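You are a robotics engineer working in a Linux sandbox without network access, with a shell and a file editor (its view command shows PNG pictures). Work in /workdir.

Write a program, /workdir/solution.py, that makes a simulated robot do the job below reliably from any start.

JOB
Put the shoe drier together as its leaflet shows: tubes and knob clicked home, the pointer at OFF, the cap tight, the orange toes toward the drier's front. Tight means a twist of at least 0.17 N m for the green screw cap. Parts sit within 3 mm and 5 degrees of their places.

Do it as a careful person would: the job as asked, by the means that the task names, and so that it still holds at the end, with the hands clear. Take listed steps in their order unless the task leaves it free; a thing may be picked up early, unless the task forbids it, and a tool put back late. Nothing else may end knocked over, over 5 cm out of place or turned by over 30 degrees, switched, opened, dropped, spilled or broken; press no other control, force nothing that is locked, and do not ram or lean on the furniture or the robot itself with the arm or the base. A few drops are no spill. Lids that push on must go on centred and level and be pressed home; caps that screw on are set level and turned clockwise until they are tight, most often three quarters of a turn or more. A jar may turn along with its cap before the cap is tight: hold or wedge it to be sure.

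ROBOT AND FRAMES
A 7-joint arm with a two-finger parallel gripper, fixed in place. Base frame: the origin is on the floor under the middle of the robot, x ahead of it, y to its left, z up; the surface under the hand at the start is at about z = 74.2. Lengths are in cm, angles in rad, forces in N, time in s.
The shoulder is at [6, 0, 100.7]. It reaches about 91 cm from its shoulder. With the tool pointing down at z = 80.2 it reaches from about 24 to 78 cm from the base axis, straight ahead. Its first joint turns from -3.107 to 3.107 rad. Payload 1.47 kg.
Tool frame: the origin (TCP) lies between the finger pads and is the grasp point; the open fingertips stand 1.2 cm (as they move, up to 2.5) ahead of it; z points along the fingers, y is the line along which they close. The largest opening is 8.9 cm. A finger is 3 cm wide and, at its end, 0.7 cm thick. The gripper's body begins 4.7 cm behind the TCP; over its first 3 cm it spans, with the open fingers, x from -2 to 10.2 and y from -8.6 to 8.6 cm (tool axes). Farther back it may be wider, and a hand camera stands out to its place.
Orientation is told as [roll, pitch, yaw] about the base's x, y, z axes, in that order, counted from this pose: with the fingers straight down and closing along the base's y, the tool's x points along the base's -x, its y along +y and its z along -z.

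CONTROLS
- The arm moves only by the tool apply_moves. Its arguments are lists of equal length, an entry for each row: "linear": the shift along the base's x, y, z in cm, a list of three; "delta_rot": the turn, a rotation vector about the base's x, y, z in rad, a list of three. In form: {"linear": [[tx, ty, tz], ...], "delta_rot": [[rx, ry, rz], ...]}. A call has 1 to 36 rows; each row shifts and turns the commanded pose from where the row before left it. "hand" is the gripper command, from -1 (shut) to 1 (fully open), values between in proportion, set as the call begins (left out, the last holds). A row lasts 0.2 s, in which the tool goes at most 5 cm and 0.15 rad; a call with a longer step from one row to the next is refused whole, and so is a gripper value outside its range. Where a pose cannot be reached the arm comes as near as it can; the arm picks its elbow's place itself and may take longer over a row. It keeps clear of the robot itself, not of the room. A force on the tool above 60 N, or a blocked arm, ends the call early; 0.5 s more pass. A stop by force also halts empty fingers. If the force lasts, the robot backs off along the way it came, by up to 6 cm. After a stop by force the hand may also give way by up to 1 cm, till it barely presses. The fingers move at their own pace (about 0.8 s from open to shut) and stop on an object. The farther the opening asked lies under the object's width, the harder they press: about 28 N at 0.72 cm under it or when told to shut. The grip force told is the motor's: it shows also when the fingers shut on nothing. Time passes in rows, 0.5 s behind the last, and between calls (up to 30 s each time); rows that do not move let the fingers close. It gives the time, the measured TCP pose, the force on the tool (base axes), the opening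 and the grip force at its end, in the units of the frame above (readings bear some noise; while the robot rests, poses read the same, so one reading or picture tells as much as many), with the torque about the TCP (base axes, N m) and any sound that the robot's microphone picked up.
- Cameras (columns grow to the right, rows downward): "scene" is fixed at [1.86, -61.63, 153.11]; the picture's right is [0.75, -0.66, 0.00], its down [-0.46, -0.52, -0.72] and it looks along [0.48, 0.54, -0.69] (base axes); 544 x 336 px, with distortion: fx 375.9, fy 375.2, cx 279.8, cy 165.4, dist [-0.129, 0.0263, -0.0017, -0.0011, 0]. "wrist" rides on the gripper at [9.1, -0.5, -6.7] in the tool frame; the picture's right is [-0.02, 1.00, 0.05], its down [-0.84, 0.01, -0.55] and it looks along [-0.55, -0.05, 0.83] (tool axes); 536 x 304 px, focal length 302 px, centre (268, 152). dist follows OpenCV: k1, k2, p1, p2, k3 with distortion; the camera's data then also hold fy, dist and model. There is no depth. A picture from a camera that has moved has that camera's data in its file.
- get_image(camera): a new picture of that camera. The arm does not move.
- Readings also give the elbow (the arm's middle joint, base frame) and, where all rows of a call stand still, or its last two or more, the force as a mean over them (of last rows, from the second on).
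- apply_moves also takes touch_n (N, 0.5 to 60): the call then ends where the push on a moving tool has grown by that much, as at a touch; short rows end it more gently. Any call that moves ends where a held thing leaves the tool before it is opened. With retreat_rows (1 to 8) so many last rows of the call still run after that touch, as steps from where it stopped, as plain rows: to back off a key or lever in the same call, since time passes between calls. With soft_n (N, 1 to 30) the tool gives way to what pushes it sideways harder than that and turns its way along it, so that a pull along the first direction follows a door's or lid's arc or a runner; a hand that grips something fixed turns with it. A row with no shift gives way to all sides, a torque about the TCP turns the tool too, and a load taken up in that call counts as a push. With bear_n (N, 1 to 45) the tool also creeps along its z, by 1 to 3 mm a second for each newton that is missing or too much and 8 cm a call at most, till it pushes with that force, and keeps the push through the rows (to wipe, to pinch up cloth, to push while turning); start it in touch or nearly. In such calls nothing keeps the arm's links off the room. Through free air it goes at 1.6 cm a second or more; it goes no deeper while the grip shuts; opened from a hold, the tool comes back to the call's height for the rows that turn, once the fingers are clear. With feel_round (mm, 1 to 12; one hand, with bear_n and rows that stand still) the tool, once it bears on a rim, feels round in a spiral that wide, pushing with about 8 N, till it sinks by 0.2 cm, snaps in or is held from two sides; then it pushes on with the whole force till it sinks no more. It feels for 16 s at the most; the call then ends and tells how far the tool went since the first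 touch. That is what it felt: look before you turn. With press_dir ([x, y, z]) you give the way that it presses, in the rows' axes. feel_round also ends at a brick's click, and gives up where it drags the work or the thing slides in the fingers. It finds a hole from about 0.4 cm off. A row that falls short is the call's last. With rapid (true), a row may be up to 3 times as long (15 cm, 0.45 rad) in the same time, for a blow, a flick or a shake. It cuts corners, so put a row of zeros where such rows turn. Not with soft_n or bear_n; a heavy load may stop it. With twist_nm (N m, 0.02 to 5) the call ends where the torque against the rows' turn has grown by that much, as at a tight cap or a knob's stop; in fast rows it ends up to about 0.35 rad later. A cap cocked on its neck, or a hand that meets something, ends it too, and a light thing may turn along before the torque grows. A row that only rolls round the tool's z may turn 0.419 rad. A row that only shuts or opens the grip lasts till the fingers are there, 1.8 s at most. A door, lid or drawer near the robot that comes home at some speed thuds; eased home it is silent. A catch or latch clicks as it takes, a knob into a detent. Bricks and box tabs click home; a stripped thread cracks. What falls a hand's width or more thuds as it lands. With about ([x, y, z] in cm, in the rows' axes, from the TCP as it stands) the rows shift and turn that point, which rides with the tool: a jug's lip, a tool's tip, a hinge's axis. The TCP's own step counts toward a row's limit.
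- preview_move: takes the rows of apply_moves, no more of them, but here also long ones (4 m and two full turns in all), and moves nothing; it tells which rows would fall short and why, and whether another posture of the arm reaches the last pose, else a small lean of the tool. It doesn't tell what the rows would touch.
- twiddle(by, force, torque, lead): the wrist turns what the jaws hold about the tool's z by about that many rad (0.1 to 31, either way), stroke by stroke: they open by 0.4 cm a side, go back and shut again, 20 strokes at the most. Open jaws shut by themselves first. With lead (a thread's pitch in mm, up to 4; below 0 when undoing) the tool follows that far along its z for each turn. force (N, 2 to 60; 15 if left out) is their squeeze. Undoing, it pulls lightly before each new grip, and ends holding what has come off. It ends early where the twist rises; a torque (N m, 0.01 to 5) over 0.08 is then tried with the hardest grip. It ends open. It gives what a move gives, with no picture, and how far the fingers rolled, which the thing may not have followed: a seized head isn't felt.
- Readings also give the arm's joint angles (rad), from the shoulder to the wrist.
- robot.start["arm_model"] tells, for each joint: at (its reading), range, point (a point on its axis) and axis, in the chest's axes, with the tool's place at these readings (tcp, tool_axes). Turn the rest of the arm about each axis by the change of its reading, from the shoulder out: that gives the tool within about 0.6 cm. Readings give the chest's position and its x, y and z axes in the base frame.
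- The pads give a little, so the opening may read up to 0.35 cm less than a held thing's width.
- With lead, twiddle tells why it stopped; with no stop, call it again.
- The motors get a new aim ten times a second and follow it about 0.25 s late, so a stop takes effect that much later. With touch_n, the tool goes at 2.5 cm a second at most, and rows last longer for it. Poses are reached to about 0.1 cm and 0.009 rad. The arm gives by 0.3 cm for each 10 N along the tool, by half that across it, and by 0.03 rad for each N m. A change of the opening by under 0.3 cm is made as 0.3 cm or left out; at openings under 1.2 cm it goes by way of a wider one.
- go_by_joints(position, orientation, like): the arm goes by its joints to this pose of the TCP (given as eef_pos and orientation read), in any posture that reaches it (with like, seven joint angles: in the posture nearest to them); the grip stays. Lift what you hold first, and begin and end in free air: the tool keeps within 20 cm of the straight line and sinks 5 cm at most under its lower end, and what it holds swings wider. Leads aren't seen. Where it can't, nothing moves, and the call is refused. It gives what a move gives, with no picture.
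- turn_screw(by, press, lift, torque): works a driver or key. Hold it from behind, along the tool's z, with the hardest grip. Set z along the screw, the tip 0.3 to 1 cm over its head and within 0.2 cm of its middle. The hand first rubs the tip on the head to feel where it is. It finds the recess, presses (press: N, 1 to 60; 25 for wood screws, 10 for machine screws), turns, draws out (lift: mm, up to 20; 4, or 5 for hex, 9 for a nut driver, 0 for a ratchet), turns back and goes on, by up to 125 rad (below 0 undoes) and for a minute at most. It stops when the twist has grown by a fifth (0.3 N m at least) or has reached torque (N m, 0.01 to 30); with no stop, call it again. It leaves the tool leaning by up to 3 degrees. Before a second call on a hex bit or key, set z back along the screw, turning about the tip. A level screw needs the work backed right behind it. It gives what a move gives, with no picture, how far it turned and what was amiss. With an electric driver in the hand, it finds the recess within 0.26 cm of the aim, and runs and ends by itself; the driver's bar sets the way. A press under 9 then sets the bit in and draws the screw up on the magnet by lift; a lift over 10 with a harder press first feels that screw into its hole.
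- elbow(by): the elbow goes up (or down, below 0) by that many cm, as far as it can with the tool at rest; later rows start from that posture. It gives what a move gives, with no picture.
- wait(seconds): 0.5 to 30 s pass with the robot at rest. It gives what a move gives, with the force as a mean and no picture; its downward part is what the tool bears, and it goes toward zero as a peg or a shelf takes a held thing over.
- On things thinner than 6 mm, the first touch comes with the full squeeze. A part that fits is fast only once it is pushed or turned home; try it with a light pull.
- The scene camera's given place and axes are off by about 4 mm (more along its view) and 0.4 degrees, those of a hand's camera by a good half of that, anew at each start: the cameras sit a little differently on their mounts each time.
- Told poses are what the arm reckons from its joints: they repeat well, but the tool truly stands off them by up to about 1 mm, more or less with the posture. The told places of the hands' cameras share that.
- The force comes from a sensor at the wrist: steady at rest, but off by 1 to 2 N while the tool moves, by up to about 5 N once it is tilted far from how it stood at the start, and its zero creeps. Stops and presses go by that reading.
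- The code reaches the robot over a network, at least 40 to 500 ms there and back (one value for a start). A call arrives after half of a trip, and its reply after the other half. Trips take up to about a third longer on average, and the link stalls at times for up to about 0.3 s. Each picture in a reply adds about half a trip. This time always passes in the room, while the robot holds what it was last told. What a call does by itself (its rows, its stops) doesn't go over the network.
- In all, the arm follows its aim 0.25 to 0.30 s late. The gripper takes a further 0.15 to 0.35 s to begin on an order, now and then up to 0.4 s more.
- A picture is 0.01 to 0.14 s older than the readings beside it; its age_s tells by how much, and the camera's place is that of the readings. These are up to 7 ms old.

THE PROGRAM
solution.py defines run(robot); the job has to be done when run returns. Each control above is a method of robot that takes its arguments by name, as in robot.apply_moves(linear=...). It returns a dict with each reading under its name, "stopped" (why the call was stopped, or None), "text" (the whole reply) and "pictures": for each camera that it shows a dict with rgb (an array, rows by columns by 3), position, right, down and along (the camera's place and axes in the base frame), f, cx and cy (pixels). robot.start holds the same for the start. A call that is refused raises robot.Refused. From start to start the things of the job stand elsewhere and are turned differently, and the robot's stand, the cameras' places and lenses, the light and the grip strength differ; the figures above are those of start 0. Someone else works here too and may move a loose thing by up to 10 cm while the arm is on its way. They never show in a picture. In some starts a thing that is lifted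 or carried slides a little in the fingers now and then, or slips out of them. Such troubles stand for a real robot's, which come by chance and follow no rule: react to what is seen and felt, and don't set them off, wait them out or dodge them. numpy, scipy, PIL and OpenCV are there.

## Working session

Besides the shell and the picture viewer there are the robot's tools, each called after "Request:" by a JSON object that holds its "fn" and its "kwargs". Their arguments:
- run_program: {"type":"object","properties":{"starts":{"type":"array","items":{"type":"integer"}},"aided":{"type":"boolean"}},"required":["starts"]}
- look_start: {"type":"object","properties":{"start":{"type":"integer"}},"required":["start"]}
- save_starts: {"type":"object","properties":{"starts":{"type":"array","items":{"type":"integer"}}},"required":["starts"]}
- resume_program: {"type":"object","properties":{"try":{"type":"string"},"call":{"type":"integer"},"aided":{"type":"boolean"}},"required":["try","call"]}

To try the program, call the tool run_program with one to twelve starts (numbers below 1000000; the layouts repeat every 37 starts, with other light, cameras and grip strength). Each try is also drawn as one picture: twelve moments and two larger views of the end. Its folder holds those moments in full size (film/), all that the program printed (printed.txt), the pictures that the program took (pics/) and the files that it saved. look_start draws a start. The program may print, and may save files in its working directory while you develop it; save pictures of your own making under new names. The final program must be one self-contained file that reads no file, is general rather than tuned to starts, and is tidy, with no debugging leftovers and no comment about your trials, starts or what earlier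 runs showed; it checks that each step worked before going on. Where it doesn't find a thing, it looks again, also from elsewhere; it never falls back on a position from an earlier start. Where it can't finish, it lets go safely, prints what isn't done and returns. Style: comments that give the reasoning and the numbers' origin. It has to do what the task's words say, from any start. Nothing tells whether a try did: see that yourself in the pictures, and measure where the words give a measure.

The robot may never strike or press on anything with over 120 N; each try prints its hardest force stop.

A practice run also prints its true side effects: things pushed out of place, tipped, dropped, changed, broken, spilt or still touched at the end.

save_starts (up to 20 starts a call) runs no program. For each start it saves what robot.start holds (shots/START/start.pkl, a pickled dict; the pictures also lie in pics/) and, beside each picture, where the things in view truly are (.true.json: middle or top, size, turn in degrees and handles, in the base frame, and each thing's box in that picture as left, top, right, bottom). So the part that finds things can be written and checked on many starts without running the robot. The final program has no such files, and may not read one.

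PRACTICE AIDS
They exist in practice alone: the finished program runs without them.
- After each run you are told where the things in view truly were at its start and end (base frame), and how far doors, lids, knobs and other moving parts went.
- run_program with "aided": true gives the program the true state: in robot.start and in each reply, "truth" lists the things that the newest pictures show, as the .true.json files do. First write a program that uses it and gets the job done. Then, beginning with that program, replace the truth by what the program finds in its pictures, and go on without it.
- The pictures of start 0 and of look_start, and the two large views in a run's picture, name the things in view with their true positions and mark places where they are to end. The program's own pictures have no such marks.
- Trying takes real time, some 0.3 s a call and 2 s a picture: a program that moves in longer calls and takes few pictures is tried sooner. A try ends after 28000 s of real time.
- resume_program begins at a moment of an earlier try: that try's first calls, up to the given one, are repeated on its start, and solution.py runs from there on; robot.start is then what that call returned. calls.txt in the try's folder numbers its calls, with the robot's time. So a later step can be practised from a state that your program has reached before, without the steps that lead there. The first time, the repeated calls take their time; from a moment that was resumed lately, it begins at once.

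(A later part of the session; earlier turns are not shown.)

Request:
{"fn": "run_program", "kwargs": {"starts": [169,170,171,172,173,174,175,176,177,178,179,180]}}

```text
start 169: the program ran to its end; ended at 776 s after 442 calls; force stops 0; side effects: none; picture: runs/032_start169/film.png
truly, at the start (base frame, cm): shoe drier base middle [53.9, 2.8, 76.7], turned -12.0 degrees; orange shoe nozzle middle [58.1, 47.8, 77.4], turned 53.0 degrees; blue glove nozzle middle [34.2, 1.0, 77.2], turned 101.0 degrees; orange shoe nozzle middle [44.4, 33.1, 78.2], turned -66.0 degrees; blue glove nozzle middle [49.6, 24.4, 78.0], turned -68.0 degrees; air filter middle [37.2, 29.9, 77.0], turned 114.0 degrees; cedar scent block middle [70.7, 30.6, 75.0], turned 84.0 degrees; long air tube middle [59.2, -18.3, 81.0], turned 101.0 degrees; short air tube middle [53.6, 37.2, 78.5], turned -67.0 degrees; long air tube middle [61.1, -28.2, 81.0], turned 101.0 degrees; short air tube middle [57.6, 27.9, 78.5], turned 114.0 degrees; green screw cap middle [41.4, -31.0, 76.6], turned -77.0 degrees; black timer knob middle [42.6, 21.4, 76.1], turned -5.0 degrees; packing insert middle [47.1, 28.8, 74.1], turned -66.0 degrees
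truly, at the end (base frame, cm): shoe drier base middle [53.9, 2.8, 76.7], turned -12.0 degrees; orange shoe nozzle middle [59.9, 4.4, 93.6], turned -12.0 degrees; blue glove nozzle middle [44.2, 1.7, 88.3], turned 168.0 degrees; orange shoe nozzle middle [48.9, 6.7, 93.6], turned -12.0 degrees; blue glove nozzle middle [62.3, -2.1, 88.3], turned 168.0 degrees; air filter middle [54.7, 6.8, 78.2], turned -12.0 degrees; long air tube middle [60.2, 5.6, 83.8], turned 168.0 degrees; short air tube middle [62.3, -2.1, 81.3], turned 168.0 degrees; long air tube middle [49.2, 7.9, 83.8], turned 168.0 degrees; short air tube middle [44.2, 1.8, 81.3], turned 168.0 degrees; green screw cap middle [50.3, 0.3, 80.6], turned -146.0 degrees; black timer knob middle [56.1, -0.9, 80.1], turned -12.0 degrees
truly, parts that move: card box lid flap turns from 90 (shut) to 0 (open) degrees: 0 at the start, 0 to 0 on the way, 0 at the end; card box left lid wing turns from 90 (shut) to 0 (open) degrees: 0 at the start, 0 to 0 on the way, 0 at the end; card box left back ear turns from 90 (shut) to 0 (open) degrees: 0 at the start, 0 to 0 on the way, 0 at the end
The shoe drier is put together.

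start 170: the program ran to its end; ended at 689 s after 459 calls; force stops 0; side effects: none; picture: runs/032_start170/film.png
truly, at the start (base frame, cm): shoe drier base middle [54.3, 13.0, 78.6], turned -88.0 degrees; orange shoe nozzle middle [71.9, 40.4, 79.3], turned -38.0 degrees; blue glove nozzle middle [34.8, 21.2, 79.0], turned 149.0 degrees; orange shoe nozzle middle [33.3, 12.5, 79.3], turned -132.0 degrees; blue glove nozzle middle [64.4, -4.3, 79.0], turned 64.0 degrees; air filter middle [36.4, -7.2, 78.9], turned -96.0 degrees; cedar scent block middle [38.8, 57.1, 76.7], turned -31.0 degrees; long air tube middle [56.5, 46.6, 83.0], turned 100.0 degrees; short air tube middle [54.5, -10.0, 80.4], turned -99.0 degrees; long air tube middle [58.4, 36.4, 83.0], turned -80.0 degrees; short air tube middle [53.0, -20.2, 80.4], turned 82.0 degrees; green screw cap middle [38.8, 35.6, 78.4], turned -85.0 degrees; black timer knob middle [32.4, -17.4, 77.9], turned 64.0 degrees; packing insert middle [44.3, -13.7, 75.9], turned -98.0 degrees; card box lid flap middle [66.7, -34.4, 75.0], turned to 0.0 degrees (shut 90.0, open 0.0); card box left lid wing middle [56.2, -43.9, 75.0], turned to 0.0 degrees (shut 90.0, open 0.0)
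truly, at the end (base frame, cm): shoe drier base middle [54.3, 13.1, 78.6], turned -89.0 degrees; orange shoe nozzle middle [57.3, 7.3, 95.9], turned -88.0 degrees; blue glove nozzle middle [51.3, 3.5, 90.5], turned 91.0 degrees; orange shoe nozzle middle [57.0, 19.0, 95.9], turned -88.0 degrees; blue glove nozzle middle [50.9, 22.6, 90.5], turned 92.0 degrees; air filter middle [58.4, 13.2, 80.1], turned -89.0 degrees; long air tube middle [58.6, 7.4, 85.9], turned 91.0 degrees; short air tube middle [50.9, 22.6, 83.3], turned -89.0 degrees; long air tube middle [58.3, 19.0, 85.9], turned -89.0 degrees; short air tube middle [51.4, 3.5, 83.3], turned 91.0 degrees; green screw cap middle [50.9, 16.0, 82.6], turned 168.0 degrees; black timer knob middle [51.0, 10.0, 82.1], turned -87.0 degrees
truly, parts that move: card box lid flap turns from 90 (shut) to 0 (open) degrees: 0 at the start, 0 to 0 on the way, 0 at the end; card box left lid wing turns from 90 (shut) to 0 (open) degrees: 0 at the start, 0 to 0 on the way, 0 at the end; card box lid turns from 90 (shut) to 0 (open) degrees: 0 at the start, 0 to 0 on the way, 0 at the end
The shoe drier is put together.

start 171: the program ran to its end; ended at 909 s after 519 calls; force stops 0; side effects: none; picture: runs/032_start171/film.png
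truly, at the start (base frame, cm): shoe drier base middle [48.5, 33.1, 77.1], turned -27.0 degrees; orange shoe nozzle middle [36.1, 63.2, 77.8], turned 61.0 degrees; blue glove nozzle middle [36.8, 21.1, 77.5], turned 131.0 degrees; orange shoe nozzle middle [48.9, -7.3, 77.8], turned 72.0 degrees; blue glove nozzle middle [39.5, 5.7, 77.5], turned -174.0 degrees; air filter middle [53.5, 6.5, 77.4], turned 124.0 degrees; cedar scent block middle [31.4, 27.8, 75.4], turned -29.0 degrees; long air tube middle [73.5, 8.1, 81.3], turned -55.0 degrees; short air tube middle [30.5, 52.0, 78.8], turned 139.0 degrees; long air tube middle [67.9, 16.3, 81.3], turned -56.0 degrees; short air tube middle [23.0, 58.5, 78.8], turned -42.0 degrees; green screw cap middle [19.6, 37.0, 76.9], turned 178.0 degrees; black timer knob middle [57.1, 0.0, 76.4], turned 77.0 degrees; packing insert middle [20.8, 48.3, 74.6], turned -41.0 degrees
truly, at the end (base frame, cm): shoe drier base middle [47.4, 41.5, 77.1], turned -26.0 degrees; orange shoe nozzle middle [43.6, 46.4, 93.6], turned -26.0 degrees; blue glove nozzle middle [54.3, 34.9, 88.4], turned -26.0 degrees; orange shoe nozzle middle [53.6, 41.6, 93.6], turned -26.0 degrees; blue glove nozzle middle [37.9, 42.8, 88.4], turned -26.0 degrees; air filter middle [49.1, 45.1, 78.6], turned 154.0 degrees; long air tube middle [54.1, 42.7, 84.1], turned -26.0 degrees; short air tube middle [54.2, 34.9, 81.6], turned 154.0 degrees; long air tube middle [44.1, 47.5, 84.1], turned -26.0 degrees; short air tube middle [37.9, 42.8, 81.6], turned -26.0 degrees; green screw cap middle [43.4, 39.9, 80.9], turned -122.0 degrees; black timer knob middle [48.6, 37.4, 80.4], turned -26.0 degrees; shoe drier leaflet middle [64.3, 54.9, 86.8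], turned -53.0 degrees
truly, parts that move: card box left lid wing turns from 90 (shut) to 0 (open) degrees: 0 at the start, 0 to 0 on the way, 0 at the end; card box left back ear turns from 90 (shut) to 0 (open) degrees: 0 at the start, 0 to 0 on the way, 0 at the end; card box lid flap turns from 90 (shut) to 0 (open) degrees: 0 at the start, 0 to 0 on the way, 0 at the end; card box lid turns from 90 (shut) to 0 (open) degrees: 0 at the start, 0 to 0 on the way, 0 at the end
cedar: the base is no longer where it was seen
The shoe drier is put together.

start 172: the program ran to its end; ended at 844 s after 528 calls; force stops 0; side effects: none; picture: runs/032_start172/film.png
truly, at the start (base frame, cm): shoe drier base middle [39.9, 43.0, 78.1], turned -24.0 degrees; orange shoe nozzle middle [18.0, 34.9, 78.8], turned -166.0 degrees; blue glove nozzle middle [17.5, 58.0, 79.4], turned 156.0 degrees; orange shoe nozzle middle [69.1, 40.4, 78.8], turned -118.0 degrees; blue glove nozzle middle [77.6, 47.6, 78.6], turned -66.0 degrees; air filter middle [46.6, 15.9, 78.4], turned -39.0 degrees; cedar scent block middle [10.1, 39.2, 76.3], turned 167.0 degrees; long air tube middle [11.5, 70.6, 82.5], turned 156.0 degrees; short air tube middle [21.1, 66.4, 79.9], turned 156.0 degrees; long air tube middle [66.3, 23.8, 82.5], turned -39.0 degrees; short air tube middle [58.2, 30.3, 79.9], turned -39.0 degrees; green screw cap middle [12.3, 47.1, 77.9], turned -146.0 degrees; black timer knob middle [52.4, 8.4, 77.4], turned -30.0 degrees; packing insert middle [56.2, 19.5, 75.4], turned -39.0 degrees
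truly, at the end (base frame, cm): shoe drier base middle [39.8, 43.0, 78.1], turned -24.0 degrees; orange shoe nozzle middle [35.6, 48.0, 95.6], turned -24.0 degrees; blue glove nozzle middle [29.8, 44.0, 90.1], turned 156.0 degrees; orange shoe nozzle middle [46.3, 43.2, 95.6], turned -24.0 degrees; blue glove nozzle middle [47.3, 36.1, 90.1], turned 156.0 degrees; air filter middle [41.5, 46.8, 79.6], turned -24.0 degrees; long air tube middle [46.8, 44.4, 85.5], turned -24.0 degrees; short air tube middle [47.3, 36.2, 82.9], turned 156.0 degrees; long air tube middle [36.2, 49.2, 85.5], turned 156.0 degrees; short air tube middle [29.7, 44.0, 82.9], turned -24.0 degrees; green screw cap middle [35.7, 41.2, 82.1], turned 19.0 degrees; black timer knob middle [41.2, 38.7, 81.6], turned -24.0 degrees
truly, parts that move: card box left lid wing turns from 90 (shut) to 0 (open) degrees: 0 at the start, 0 to 0 on the way, 0 at the end; card box left back ear turns from 90 (shut) to 0 (open) degrees: 0 at the start, 0 to 0 on the way, 0 at the end; card box lid flap turns from 90 (shut) to 0 (open) degrees: 0 at the start, 0 to 0 on the way, 0 at the end; card box lid turns from 90 (shut) to 0 (open) degrees: 0 at the start, 0 to 0 on the way, 0 at the end; card box right lid wing turns from 90 (shut) to 0 (open) degrees: 0 at the start, 0 to 0 on the way, 0 at the end
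knob: it is no longer where it was seen
The shoe drier is put together.

start 173: the program ran to its end; ended at 866 s after 465 calls; force stops 0; side effects: none; picture: runs/032_start173/film.png
truly, at the start (base frame, cm): shoe drier base middle [45.3, 40.4, 77.5], turned 151.0 degrees; orange shoe nozzle middle [19.3, 66.2, 79.1], turned -70.0 degrees; blue glove nozzle middle [22.8, 41.5, 77.9], turned 134.0 degrees; orange shoe nozzle middle [26.1, 28.3, 78.2], turned -180.0 degrees; blue glove nozzle middle [30.7, 17.2, 77.9], turned -62.0 degrees; air filter middle [47.5, 18.1, 77.8], turned 106.0 degrees; cedar scent block middle [2.6, 51.0, 75.6], turned -15.0 degrees; long air tube middle [29.2, 69.8, 82.0], turned 110.0 degrees; short air tube middle [32.8, 59.8, 79.3], turned 110.0 degrees; long air tube middle [68.5, 13.1, 82.0], turned -74.0 degrees; short air tube middle [65.6, 23.4, 79.3], turned -74.0 degrees; green screw cap middle [12.5, 54.2, 77.3], turned 3.0 degrees; black timer knob middle [49.6, 6.0, 76.8], turned 125.0 degrees; packing insert middle [57.6, 15.5, 74.8], turned -74.0 degrees
truly, at the end (base frame, cm): shoe drier base middle [45.3, 40.4, 77.5], turned 151.0 degrees; orange shoe nozzle middle [38.6, 40.7, 95.3], turned 151.0 degrees; blue glove nozzle middle [55.4, 38.5, 89.7], turned -29.0 degrees; orange shoe nozzle middle [49.1, 35.0, 95.3], turned 152.0 degrees; blue glove nozzle middle [38.2, 47.9, 89.7], turned -29.0 degrees; air filter middle [43.2, 36.7, 79.1], turned 151.0 degrees; long air tube middle [38.0, 39.5, 85.0], turned 151.0 degrees; short air tube middle [55.4, 38.5, 82.3], turned 151.0 degrees; long air tube middle [48.4, 33.8, 85.0], turned -29.0 degrees; short air tube middle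 [38.2, 47.9, 82.3], turned -29.0 degrees; green screw cap middle [49.6, 41.9, 81.6], turned 94.0 degrees; black timer knob middle [44.2, 44.9, 81.1], turned 152.0 degrees
truly, parts that move: card box left lid wing turns from 90 (shut) to 0 (open) degrees: 0 at the start, 0 to 0 on the way, 0 at the end; card box left back ear turns from 90 (shut) to 0 (open) degrees: 0 at the start, 0 to 0 on the way, 0 at the end; card box lid flap turns from 90 (shut) to 0 (open) degrees: 0 at the start, 0 to 0 on the way, 0 at the end
The shoe drier is put together.

start 174: the program ran to its end; ended at 728 s after 446 calls; force stops 0; side effects: none; picture: runs/032_start174/film.png
truly, at the start (base frame, cm): shoe drier base middle [52.2, 8.1, 78.2], turned -75.0 degrees; orange shoe nozzle middle [31.8, 2.8, 78.9], turned 60.0 degrees; blue glove nozzle middle [39.6, 2.2, 78.7], turned -169.0 degrees; orange shoe nozzle middle [66.5, -15.3, 78.9], turned -173.0 degrees; blue glove nozzle middle [75.9, -21.4, 78.7], turned 107.0 degrees; air filter middle [36.5, 38.3, 78.5], turned 96.0 degrees; cedar scent block middle [65.3, 15.3, 76.3], turned -146.0 degrees; long air tube middle [53.0, -30.3, 82.7], turned -87.0 degrees; short air tube middle [56.3, 29.8, 80.0], turned -82.0 degrees; long air tube middle [55.1, 40.3, 82.7], turned 96.0 degrees; short air tube middle [52.4, -19.7, 80.0], turned 92.0 degrees; green screw cap middle [35.2, -30.0, 78.0], turned -32.0 degrees; black timer knob middle [36.3, 28.9, 77.5], turned -83.0 degrees; packing insert middle [43.0, -25.6, 75.5], turned -87.0 degrees; card box lid flap middle [66.8, -41.0, 74.6], turned to 0.0 degrees (shut 90.0, open 0.0)
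truly, at the end (base frame, cm): shoe drier base middle [52.0, 8.2, 78.2], turned -75.0 degrees; orange shoe nozzle middle [56.4, 3.2, 95.9], turned -75.0 degrees; blue glove nozzle middle [46.4, 16.7, 90.4], turned -75.0 degrees; orange shoe nozzle middle [53.3, 14.7, 95.9], turned -75.0 degrees; blue glove nozzle middle [51.5, -2.1, 90.4], turned 105.0 degrees; air filter middle [56.1, 9.3, 79.8], turned -75.0 degrees; long air tube middle [54.6, 15.0, 85.7], turned 105.0 degrees; short air tube middle [51.5, -2.1, 83.0], turned -75.0 degrees; long air tube middle [57.7, 3.5, 85.7], turned -75.0 degrees; short air tube middle [46.4, 16.7, 83.0], turned 105.0 degrees; green screw cap middle [47.9, 10.2, 82.3], turned 180.0 degrees; black timer knob middle [49.6, 4.3, 81.8], turned -76.0 degrees; packing insert middle [46.0, 34.0, 75.5], turned -84.0 degrees
truly, parts that move: card box lid flap turns from 90 (shut) to 0 (open) degrees: 0 at the start, 0 to 0 on the way, 0 at the end; card box left lid wing turns from 90 (shut) to 0 (open) degrees: 0 at the start, 0 to 0 on the way, 0 at the end; card box lid turns from 90 (shut) to 0 (open) degrees: 0 at the start, 0 to 0 on the way, 0 at the end; card box right lid wing turns from 90 (shut) to 0 (open) degrees: 0 at the start, 0 to 0 on the way, 0 at the end
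The shoe drier is put together.

start 175: the program ran to its end; ended at 932 s after 550 calls; force stops 0; side effects: none; picture: runs/032_start175/film.png
truly, at the start (base frame, cm): shoe drier base middle [43.9, -47.7, 77.5], turned -43.0 degrees; orange shoe nozzle middle [71.9, -3.1, 78.2], turned -34.0 degrees; blue glove nozzle middle [30.7, -38.0, 77.9], turned 135.0 degrees; orange shoe nozzle middle [47.2, -74.5, 78.2], turned -142.0 degrees; blue glove nozzle middle [35.4, -25.5, 77.9], turned 109.0 degrees; air filter middle [16.5, -45.8, 77.8], turned 55.0 degrees; cedar scent block middle [52.2, -8.6, 75.7], turned -153.0 degrees; long air tube middle [25.4, -64.0, 81.7], turned 53.0 degrees; short air tube middle [72.5, -26.9, 79.2], turned 62.0 degrees; long air tube middle [31.0, -55.8, 81.7], turned 55.0 degrees; short air tube middle [67.8, -35.6, 79.2], turned 64.0 degrees; green screw cap middle [51.4, -29.7, 77.3], turned -29.0 degrees; black timer knob middle [8.2, -54.2, 76.8], turned -179.0 degrees; packing insert middle [20.7, -54.7, 74.9], turned -125.0 degrees; packing insert middle [62.1, -26.9, 74.9], turned -118.0 degrees
truly, at the end (base frame, cm): shoe drier base middle [43.8, -47.5, 77.5], turned -44.0 degrees; orange shoe nozzle middle [41.7, -41.7, 94.1], turned -43.0 degrees; blue glove nozzle middle [48.4, -56.0, 88.9], turned 137.0 degrees; orange shoe nozzle middle [49.8, -49.4, 94.1], turned -44.0 degrees; blue glove nozzle middle [35.2, -43.4, 88.9], turned -44.0 degrees; air filter middle [46.6, -44.6, 79.0], turned 137.0 degrees; long air tube middle [42.5, -40.8, 84.5], turned 136.0 degrees; short air tube middle [35.1, -43.3, 82.0], turned -44.0 degrees; long air tube middle [50.6, -48.5, 84.5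], turned 137.0 degrees; short air tube middle [48.4, -56.0, 82.0], turned -43.0 degrees; green screw cap middle [39.5, -47.8, 81.3], turned 19.0 degrees; black timer knob middle [43.7, -51.8, 80.8], turned -42.0 degrees
truly, parts that move: card box lid flap turns from 90 (shut) to 0 (open) degrees: 0 at the start, 0 to 0 on the way, 0 at the end; card box left lid wing turns from 90 (shut) to 0 (open) degrees: 0 at the start, 0 to 0 on the way, 0 at the end
orange nozzle: it is no longer where it was seen
The shoe drier is put together.

start 176: the program ran to its end; ended at 701 s after 454 calls; force stops 0; side effects: none; picture: runs/032_start176/film.png
truly, at the start (base frame, cm): shoe drier base middle [45.7, 36.7, 78.0], turned -46.0 degrees; orange shoe nozzle middle [11.3, 68.4, 78.7], turned 96.0 degrees; blue glove nozzle middle [30.3, 30.8, 78.4], turned -7.0 degrees; orange shoe nozzle middle [36.0, 22.9, 78.7], turned 30.0 degrees; blue glove nozzle middle [51.3, -3.1, 78.4], turned -2.0 degrees; air filter middle [54.4, 8.9, 78.3], turned 142.0 degrees; cedar scent block middle [16.7, 38.9, 76.1], turned -139.0 degrees; long air tube middle [28.4, 66.6, 82.5], turned 142.0 degrees; short air tube middle [66.2, 23.9, 79.8], turned 142.0 degrees; long air tube middle [36.7, 59.7, 82.5], turned 140.0 degrees; short air tube middle [74.6, 17.2, 79.8], turned 142.0 degrees; green screw cap middle [25.5, 46.0, 77.8], turned -74.0 degrees; black timer knob middle [62.0, 3.3, 77.2], turned 76.0 degrees; packing insert middle [26.2, 55.6, 75.2], turned -40.0 degrees
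truly, at the end (base frame, cm): shoe drier base middle [45.6, 36.7, 78.0], turned -45.0 degrees; orange shoe nozzle middle [52.0, 34.5, 96.0], turned -45.0 degrees; blue glove nozzle middle [36.3, 41.5, 90.3], turned 134.0 degrees; orange shoe nozzle middle [43.5, 43.1, 96.0], turned -47.0 degrees; blue glove nozzle middle [50.3, 27.3, 90.3], turned -46.0 degrees; air filter middle [48.7, 39.7, 79.6], turned 135.0 degrees; long air tube middle [52.9, 35.4, 85.6], turned -45.0 degrees; short air tube middle [36.4, 41.5, 82.9], turned -45.0 degrees; long air tube middle [44.4, 44.0, 85.6], turned 135.0 degrees; short air tube middle [50.3, 27.4, 82.9], turned -45.0 degrees; green screw cap middle [41.0, 36.5, 82.1], turned -153.0 degrees; black timer knob middle [45.4, 32.0, 81.6], turned -46.0 degrees
truly, parts that move: card box lid flap turns from 90 (shut) to 0 (open) degrees: 0 at the start, 0 to 0 on the way, 0 at the end; card box left lid wing turns from 90 (shut) to 0 (open) degrees: 0 at the start, 0 to 0 on the way, 0 at the end; card box left back ear turns from 90 (shut) to 0 (open) degrees: 0 at the start, 0 to 0 on the way, 0 at the end
The shoe drier is put together.

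start 177: the program ran to its end; ended at 860 s after 476 calls; force stops 0; side effects: none; picture: runs/032_start177/film.png
truly, at the start (base frame, cm): shoe drier base middle [37.0, 44.5, 78.0], turned 176.0 degrees; orange shoe nozzle middle [5.9, 58.1, 79.6], turned -34.0 degrees; blue glove nozzle middle [26.2, 31.6, 78.5], turned -101.0 degrees; orange shoe nozzle middle [36.9, 9.0, 78.7], turned 178.0 degrees; blue glove nozzle middle [30.7, 27.2, 78.5], turned 23.0 degrees; air filter middle [41.4, 20.7, 78.3], turned 124.0 degrees; cedar scent block middle [7.0, 77.5, 76.2], turned -51.0 degrees; long air tube middle [62.3, 22.3, 82.4], turned -56.0 degrees; short air tube middle [20.2, 60.9, 79.8], turned 146.0 degrees; long air tube middle [56.5, 30.9, 82.4], turned 126.0 degrees; short air tube middle [11.6, 66.6, 79.8], turned -34.0 degrees; green screw cap middle [10.7, 43.5, 77.9], turned 55.0 degrees; black timer knob middle [46.1, 11.5, 77.3], turned 168.0 degrees; packing insert middle [51.5, 21.3, 75.4], turned -56.0 degrees
truly, at the end (base frame, cm): shoe drier base middle [37.0, 44.5, 78.0], turned 176.0 degrees; orange shoe nozzle middle [31.2, 42.1, 95.2], turned 176.0 degrees; blue glove nozzle middle [46.7, 47.0, 89.8], turned -4.0 degrees; orange shoe nozzle middle [42.6, 41.3, 95.2], turned 176.0 degrees; blue glove nozzle middle [27.9, 48.3, 89.8], turned 176.0 degrees; long air tube middle [42.5, 40.0, 85.3], turned 176.0 degrees; short air tube middle [27.8, 48.2, 82.7], turned 176.0 degrees; long air tube middle [31.0, 40.8, 85.3], turned 176.0 degrees; short air tube middle [46.7, 47.0, 82.7], turned 176.0 degrees; green screw cap middle [40.2, 47.6, 82.0], turned 169.0 degrees; black timer knob middle [34.3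, 48.0, 81.5], turned 176.0 degrees
truly, parts that move: card box left lid wing turns from 90 (shut) to 0 (open) degrees: 0 at the start, 0 to 0 on the way, 0 at the end; card box lid turns from 90 (shut) to 0 (open) degrees: 0 at the start, 0 to 0 on the way, 0 at the end; card box lid flap turns from 90 (shut) to 0 (open) degrees: 0 at the start, 0 to 0 on the way, 0 at the end; card box left back ear turns from 90 (shut) to 0 (open) degrees: 0 at the start, 0 to 0 on the way, 0 at the end
The shoe drier is put together.

start 178: the program ran to its end; ended at 790 s after 434 calls; force stops 0; side effects: none; picture: runs/032_start178/film.png
truly, at the start (base frame, cm): shoe drier base middle [53.6, 7.5, 77.1], turned -156.0 degrees; orange shoe nozzle middle [45.6, 50.7, 77.8], turned 77.0 degrees; blue glove nozzle middle [70.2, 39.0, 77.5], turned -104.0 degrees; orange shoe nozzle middle [35.2, -5.4, 77.8], turned -42.0 degrees; blue glove nozzle middle [67.4, -17.5, 77.5], turned -155.0 degrees; air filter middle [39.1, -19.8, 77.4], turned 94.0 degrees; cedar scent block middle [28.3, 38.0, 75.2], turned 112.0 degrees; long air tube middle [59.1, 28.4, 81.6], turned -94.0 degrees; short air tube middle [58.5, -29.2, 78.9], turned 95.0 degrees; long air tube middle [57.9, -18.6, 81.6], turned 94.0 degrees; short air tube middle [59.9, 39.0, 78.9], turned -95.0 degrees; green screw cap middle [38.6, 28.7, 76.9], turned 105.0 degrees; black timer knob middle [38.6, -29.5, 76.3], turned 88.0 degrees; packing insert middle [49.8, 34.4, 74.3], turned -94.0 degrees
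truly, at the end (base frame, cm): shoe drier base middle [53.6, 7.5, 77.1], turned -156.0 degrees; orange shoe nozzle middle [49.4, 2.4, 94.8], turned -155.0 degrees; blue glove nozzle middle [43.4, 6.3, 89.2], turned -155.0 degrees; orange shoe nozzle middle [60.2, 7.3, 94.8], turned -157.0 degrees; blue glove nozzle middle [61.2, 14.4, 89.2], turned 24.0 degrees; air filter middle [55.4, 3.6, 78.6], turned -155.0 degrees; long air tube middle [60.8, 6.1, 84.6], turned -156.0 degrees; short air tube middle [61.2, 14.4, 81.9], turned -156.0 degrees; long air tube middle [49.9, 1.2, 84.6], turned 24.0 degrees; short air tube middle [43.4, 6.3, 81.9], turned 24.0 degrees; green screw cap middle [55.0, 11.9, 81.2], turned -53.0 degrees; black timer knob middle [49.4, 9.3, 80.6], turned -155.0 degrees
truly, parts that move: card box lid flap turns from 90 (shut) to 0 (open) degrees: 0 at the start, 0 to 0 on the way, 0 at the end; card box left lid wing turns from 90 (shut) to 0 (open) degrees: 0 at the start, 0 to 0 on the way, 0 at the end
The shoe drier is put together.

start 179: the program ran to its end; ended at 747 s after 468 calls; force stops 0; side effects: none; picture: runs/032_start179/film.png
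truly, at the start (base frame, cm): shoe drier base middle [29.8, 55.3, 77.0], turned -40.0 degrees; orange shoe nozzle middle [-10.7, 70.8, 77.6], turned 179.0 degrees; blue glove nozzle middle [16.9, 48.0, 77.4], turned -129.0 degrees; orange shoe nozzle middle [40.6, 11.1, 77.6], turned -143.0 degrees; blue glove nozzle middle [40.0, 59.8, 77.4], turned -27.0 degrees; air filter middle [-1.8, 65.7, 77.3], turned 133.0 degrees; cedar scent block middle [30.9, 37.8, 75.3], turned 58.0 degrees; long air tube middle [55.4, 35.7, 81.0], turned 136.0 degrees; short air tube middle [10.4, 77.2, 78.6], turned -48.0 degrees; long air tube middle [16.9, 70.3, 81.0], turned -45.0 degrees; short air tube middle [48.6, 42.3, 78.6], turned 138.0 degrees; green screw cap middle [42.4, 25.7, 76.8], turned -113.0 degrees; black timer knob middle [5.0, 57.7, 76.4], turned 175.0 degrees; packing insert middle [7.3, 67.7, 74.6], turned -47.0 degrees
truly, at the end (base frame, cm): shoe drier base middle [29.7, 55.2, 77.0], turned -40.0 degrees; orange shoe nozzle middle [35.4, 53.8, 92.8], turned -40.0 degrees; blue glove nozzle middle [21.1, 58.6, 87.8], turned 140.0 degrees; orange shoe nozzle middle [27.2, 60.5, 92.8], turned -39.0 degrees; blue glove nozzle middle [34.6, 47.4, 87.8], turned -40.0 degrees; air filter middle [32.1, 58.1, 78.4], turned 140.0 degrees; long air tube middle [28.0, 61.5, 83.7], turned 141.0 degrees; short air tube middle [34.6, 47.4, 81.3], turned -40.0 degrees; long air tube middle [36.2, 54.7, 83.7], turned -40.0 degrees; short air tube middle [21.2, 58.6, 81.3], turned 140.0 degrees; green screw cap middle [25.6, 54.6, 80.6], turned 72.0 degrees; black timer knob middle [29.8, 51.1, 80.2], turned -40.0 degrees
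truly, parts that move: card box lid flap turns from 90 (shut) to 0 (open) degrees: 0 at the start, 0 to 0 on the way, 0 at the end; card box left lid wing turns from 90 (shut) to 0 (open) degrees: 0 at the start, 0 to 0 on the way, 0 at the end; card box lid turns from 90 (shut) to 0 (open) degrees: 0 at the start, 0 to 0 on the way, 0 at the end; card box left back ear turns from 90 (shut) to 0 (open) degrees: 0 at the start, 0 to 0 on the way, 0 at the end
The shoe drier is put together.

start 180: the program ran to its end; ended at 891 s after 443 calls; force stops 0; side effects: none; picture: runs/032_start180/film.png
truly, at the start (base frame, cm): shoe drier base middle [47.5, 41.3, 77.7], turned -43.0 degrees; orange shoe nozzle middle [30.8, 30.3, 78.4], turned -16.0 degrees; blue glove nozzle middle [39.1, 22.4, 78.1], turned -31.0 degrees; orange shoe nozzle middle [57.2, 21.6, 79.2], turned -47.0 degrees; blue glove nozzle middle [69.7, 5.2, 78.1], turned -111.0 degrees; air filter middle [51.2, 16.0, 78.0], turned 133.0 degrees; cedar scent block middle [22.9, 35.3, 75.8], turned 165.0 degrees; long air tube middle [31.5, 65.0, 82.1], turned 132.0 degrees; short air tube middle [24.4, 72.9, 79.5], turned 130.0 degrees; long air tube middle [64.8, 28.9, 82.1], turned 133.0 degrees; short air tube middle [72.1, 21.2, 79.5], turned 133.0 degrees; green screw cap middle [19.8, 51.0, 77.5], turned 3.0 degrees; black timer knob middle [59.4, 10.1, 77.0], turned -28.0 degrees; packing insert middle [61.4, 18.3, 74.9], turned -47.0 degrees
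truly, at the end (base frame, cm): shoe drier base middle [47.3, 41.1, 77.7], turned -43.0 degrees; orange shoe nozzle middle [53.7, 39.3, 95.3], turned -43.0 degrees; blue glove nozzle middle [38.1, 45.4, 89.8], turned 137.0 degrees; orange shoe nozzle middle [45.0, 47.3, 95.3], turned -43.0 degrees; blue glove nozzle middle [52.3, 32.2, 89.8], turned 137.0 degrees; air filter middle [50.2, 44.3, 79.2], turned 137.0 degrees; long air tube middle [54.5, 40.2, 85.1], turned -43.0 degrees; short air tube middle [52.3, 32.2, 82.5], turned 137.0 degrees; long air tube middle [45.9, 48.3, 85.1], turned 137.0 degrees; short air tube middle [38.0, 45.4, 82.5], turned -43.0 degrees; green screw cap middle [42.8, 40.8, 81.7], turned 106.0 degrees; black timer knob middle [47.3, 36.6, 81.2], turned -42.0 degrees
truly, parts that move: card box left lid wing turns from 90 (shut) to 0 (open) degrees: 0 at the start, 0 to 0 on the way, 0 at the end; card box left back ear turns from 90 (shut) to 0 (open) degrees: 0 at the start, 0 to 0 on the way, 0 at the end; card box lid flap turns from 90 (shut) to 0 (open) degrees: 0 at the start, 0 to 0 on the way, 0 at the end
The shoe drier is put together.
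```

```bash
cd /workdir && python3 st.py 032 2>&1 | cut -c1-260 | head -90; grep -h -iE "pressed" runs/032_start177/trace.txt | cut -c1-200
```

```text
start169 fil:press23 fil:sinks4 p0.0 p0.3 tw21:[0.16 0.26 0.67] top0.03 sho:sinks3 blu:grip0.46 blu:held0.87,0.31,0.03 ora:seat0.62 cpu41
start170 ced:sinks3 fil:press24 fil:sinks4 p1.3 p1.3 tw26:[0.25 0.42 1.02] top0.07 sho:sinks3 blu:grip0.46 ora:plan c1.7 l22 ora:seat0.62 cpu49
start171 ced:base0.14 ced:base0.19 T! ced:base0.12 ced:base0.20 ced:base0.15 ced:base0.17 ced:sinks2 fil:press23 fil:sinks2 p-1.3 p-0.4 tw16:[0.08 0.26 0.56] top0.03 blu:sinks2 cpu85 ora:sinks2
start172 fil:press24 fil:sinks2 kno:refit0.01/0.1 T! kno:seat0.09 p0.9 p0.3 tw24:[0.25 0.25 0.46] top0.03 lon:sinks2 blu:grip0.48 blu:stage c7.8 l38 blu:grip0.48 ora:plan c1.9 l22 cpu76 ora:sinks2
start173 fil:press23 fil:sinks5 p-1.6 p1.2 p0.8 tw20:[0.2  0.2  0.51] top0.09 sho:sinks3 blu:grip0.47 blu:grip0.47 cpu46
start174 ced:sinks2 fil:press24 fil:sinks2 p-0.3 p-0.8 tw22:[0.25 0.39 0.8 ] top0.09 sho:sinks3 blu:grip0.47 blu:grip0.62 cpu49 ora:sinks2
start175 ced:base0.71 fil:press23 fil:sinks7 kno:base0.65 kno:base0.70 p1.4 p2.2 tw19:[0.21 0.24 0.46] top-0.01 blu:plan c4.0 l-8 blu:sinks2 ora:stage c7.9 l38 ora:refit0.06/0.1 T! ora:seat0.65 ora:seat-0.00 ora:stage c2.2 l-55 ora:seat0.65 ora:seat0.47 cpu98
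start176 fil:press24 p-0.8 p-0.8 tw25:[0.26 0.26 0.57] top0.02 lon:slid3.5 lon:held0.99,-0.41,-0.04 blu:grip0.48 blu:grip0.48 blu:slid0.5 blu:held0.79,-0.34,-0.05 blu:sinks4 ora:held0.88,-0.38,-0.13 cpu51 ora:sinks3
start177 ced:stage c3.1 l-15 fil:press23 fil:sinks6 p0.4 p0.0 tw15:[0.11 0.29 0.72] top-0.04 blu:sinks2 ora:sinks2 cpu79
start178 fil:press23 p0.7 p1.2 tw23:[0.23 0.22 0.47] top0.08 cap:sinks2 blu:grip0.47 blu:grip0.57 cpu53
start179 fil:press24 fil:sinks3 p1.7 p0.0 p-1.0 tw12:[0.12 0.27 0.64] top-0.05 sho:sinks3 sho:plan c3.6 l22 lon:refit0.57/0.1 lon:slid0.3 blu:plan c5.2 l30 blu:seat0.64 cpu114
start180 fil:press23 p1.3 p-0.1 tw15:[0.13 0.13 0.5 ] top0.07 blu:grip0.48 blu:grip0.51 blu:sinks2 ora:held1.00,-0.04,-0.07 cpu58
# pressed [-1.  0. 23.] []
# pressed [-0. -1. 25.] ['snap']
# pressed [ 1.  1. 13.] ['snap']
# pressed [ 0.  1. 15.] ['snap']
# pressed [ 1.  1. 17.] ['snap']
# pressed [-0.  0. 16.] ['snap']
```

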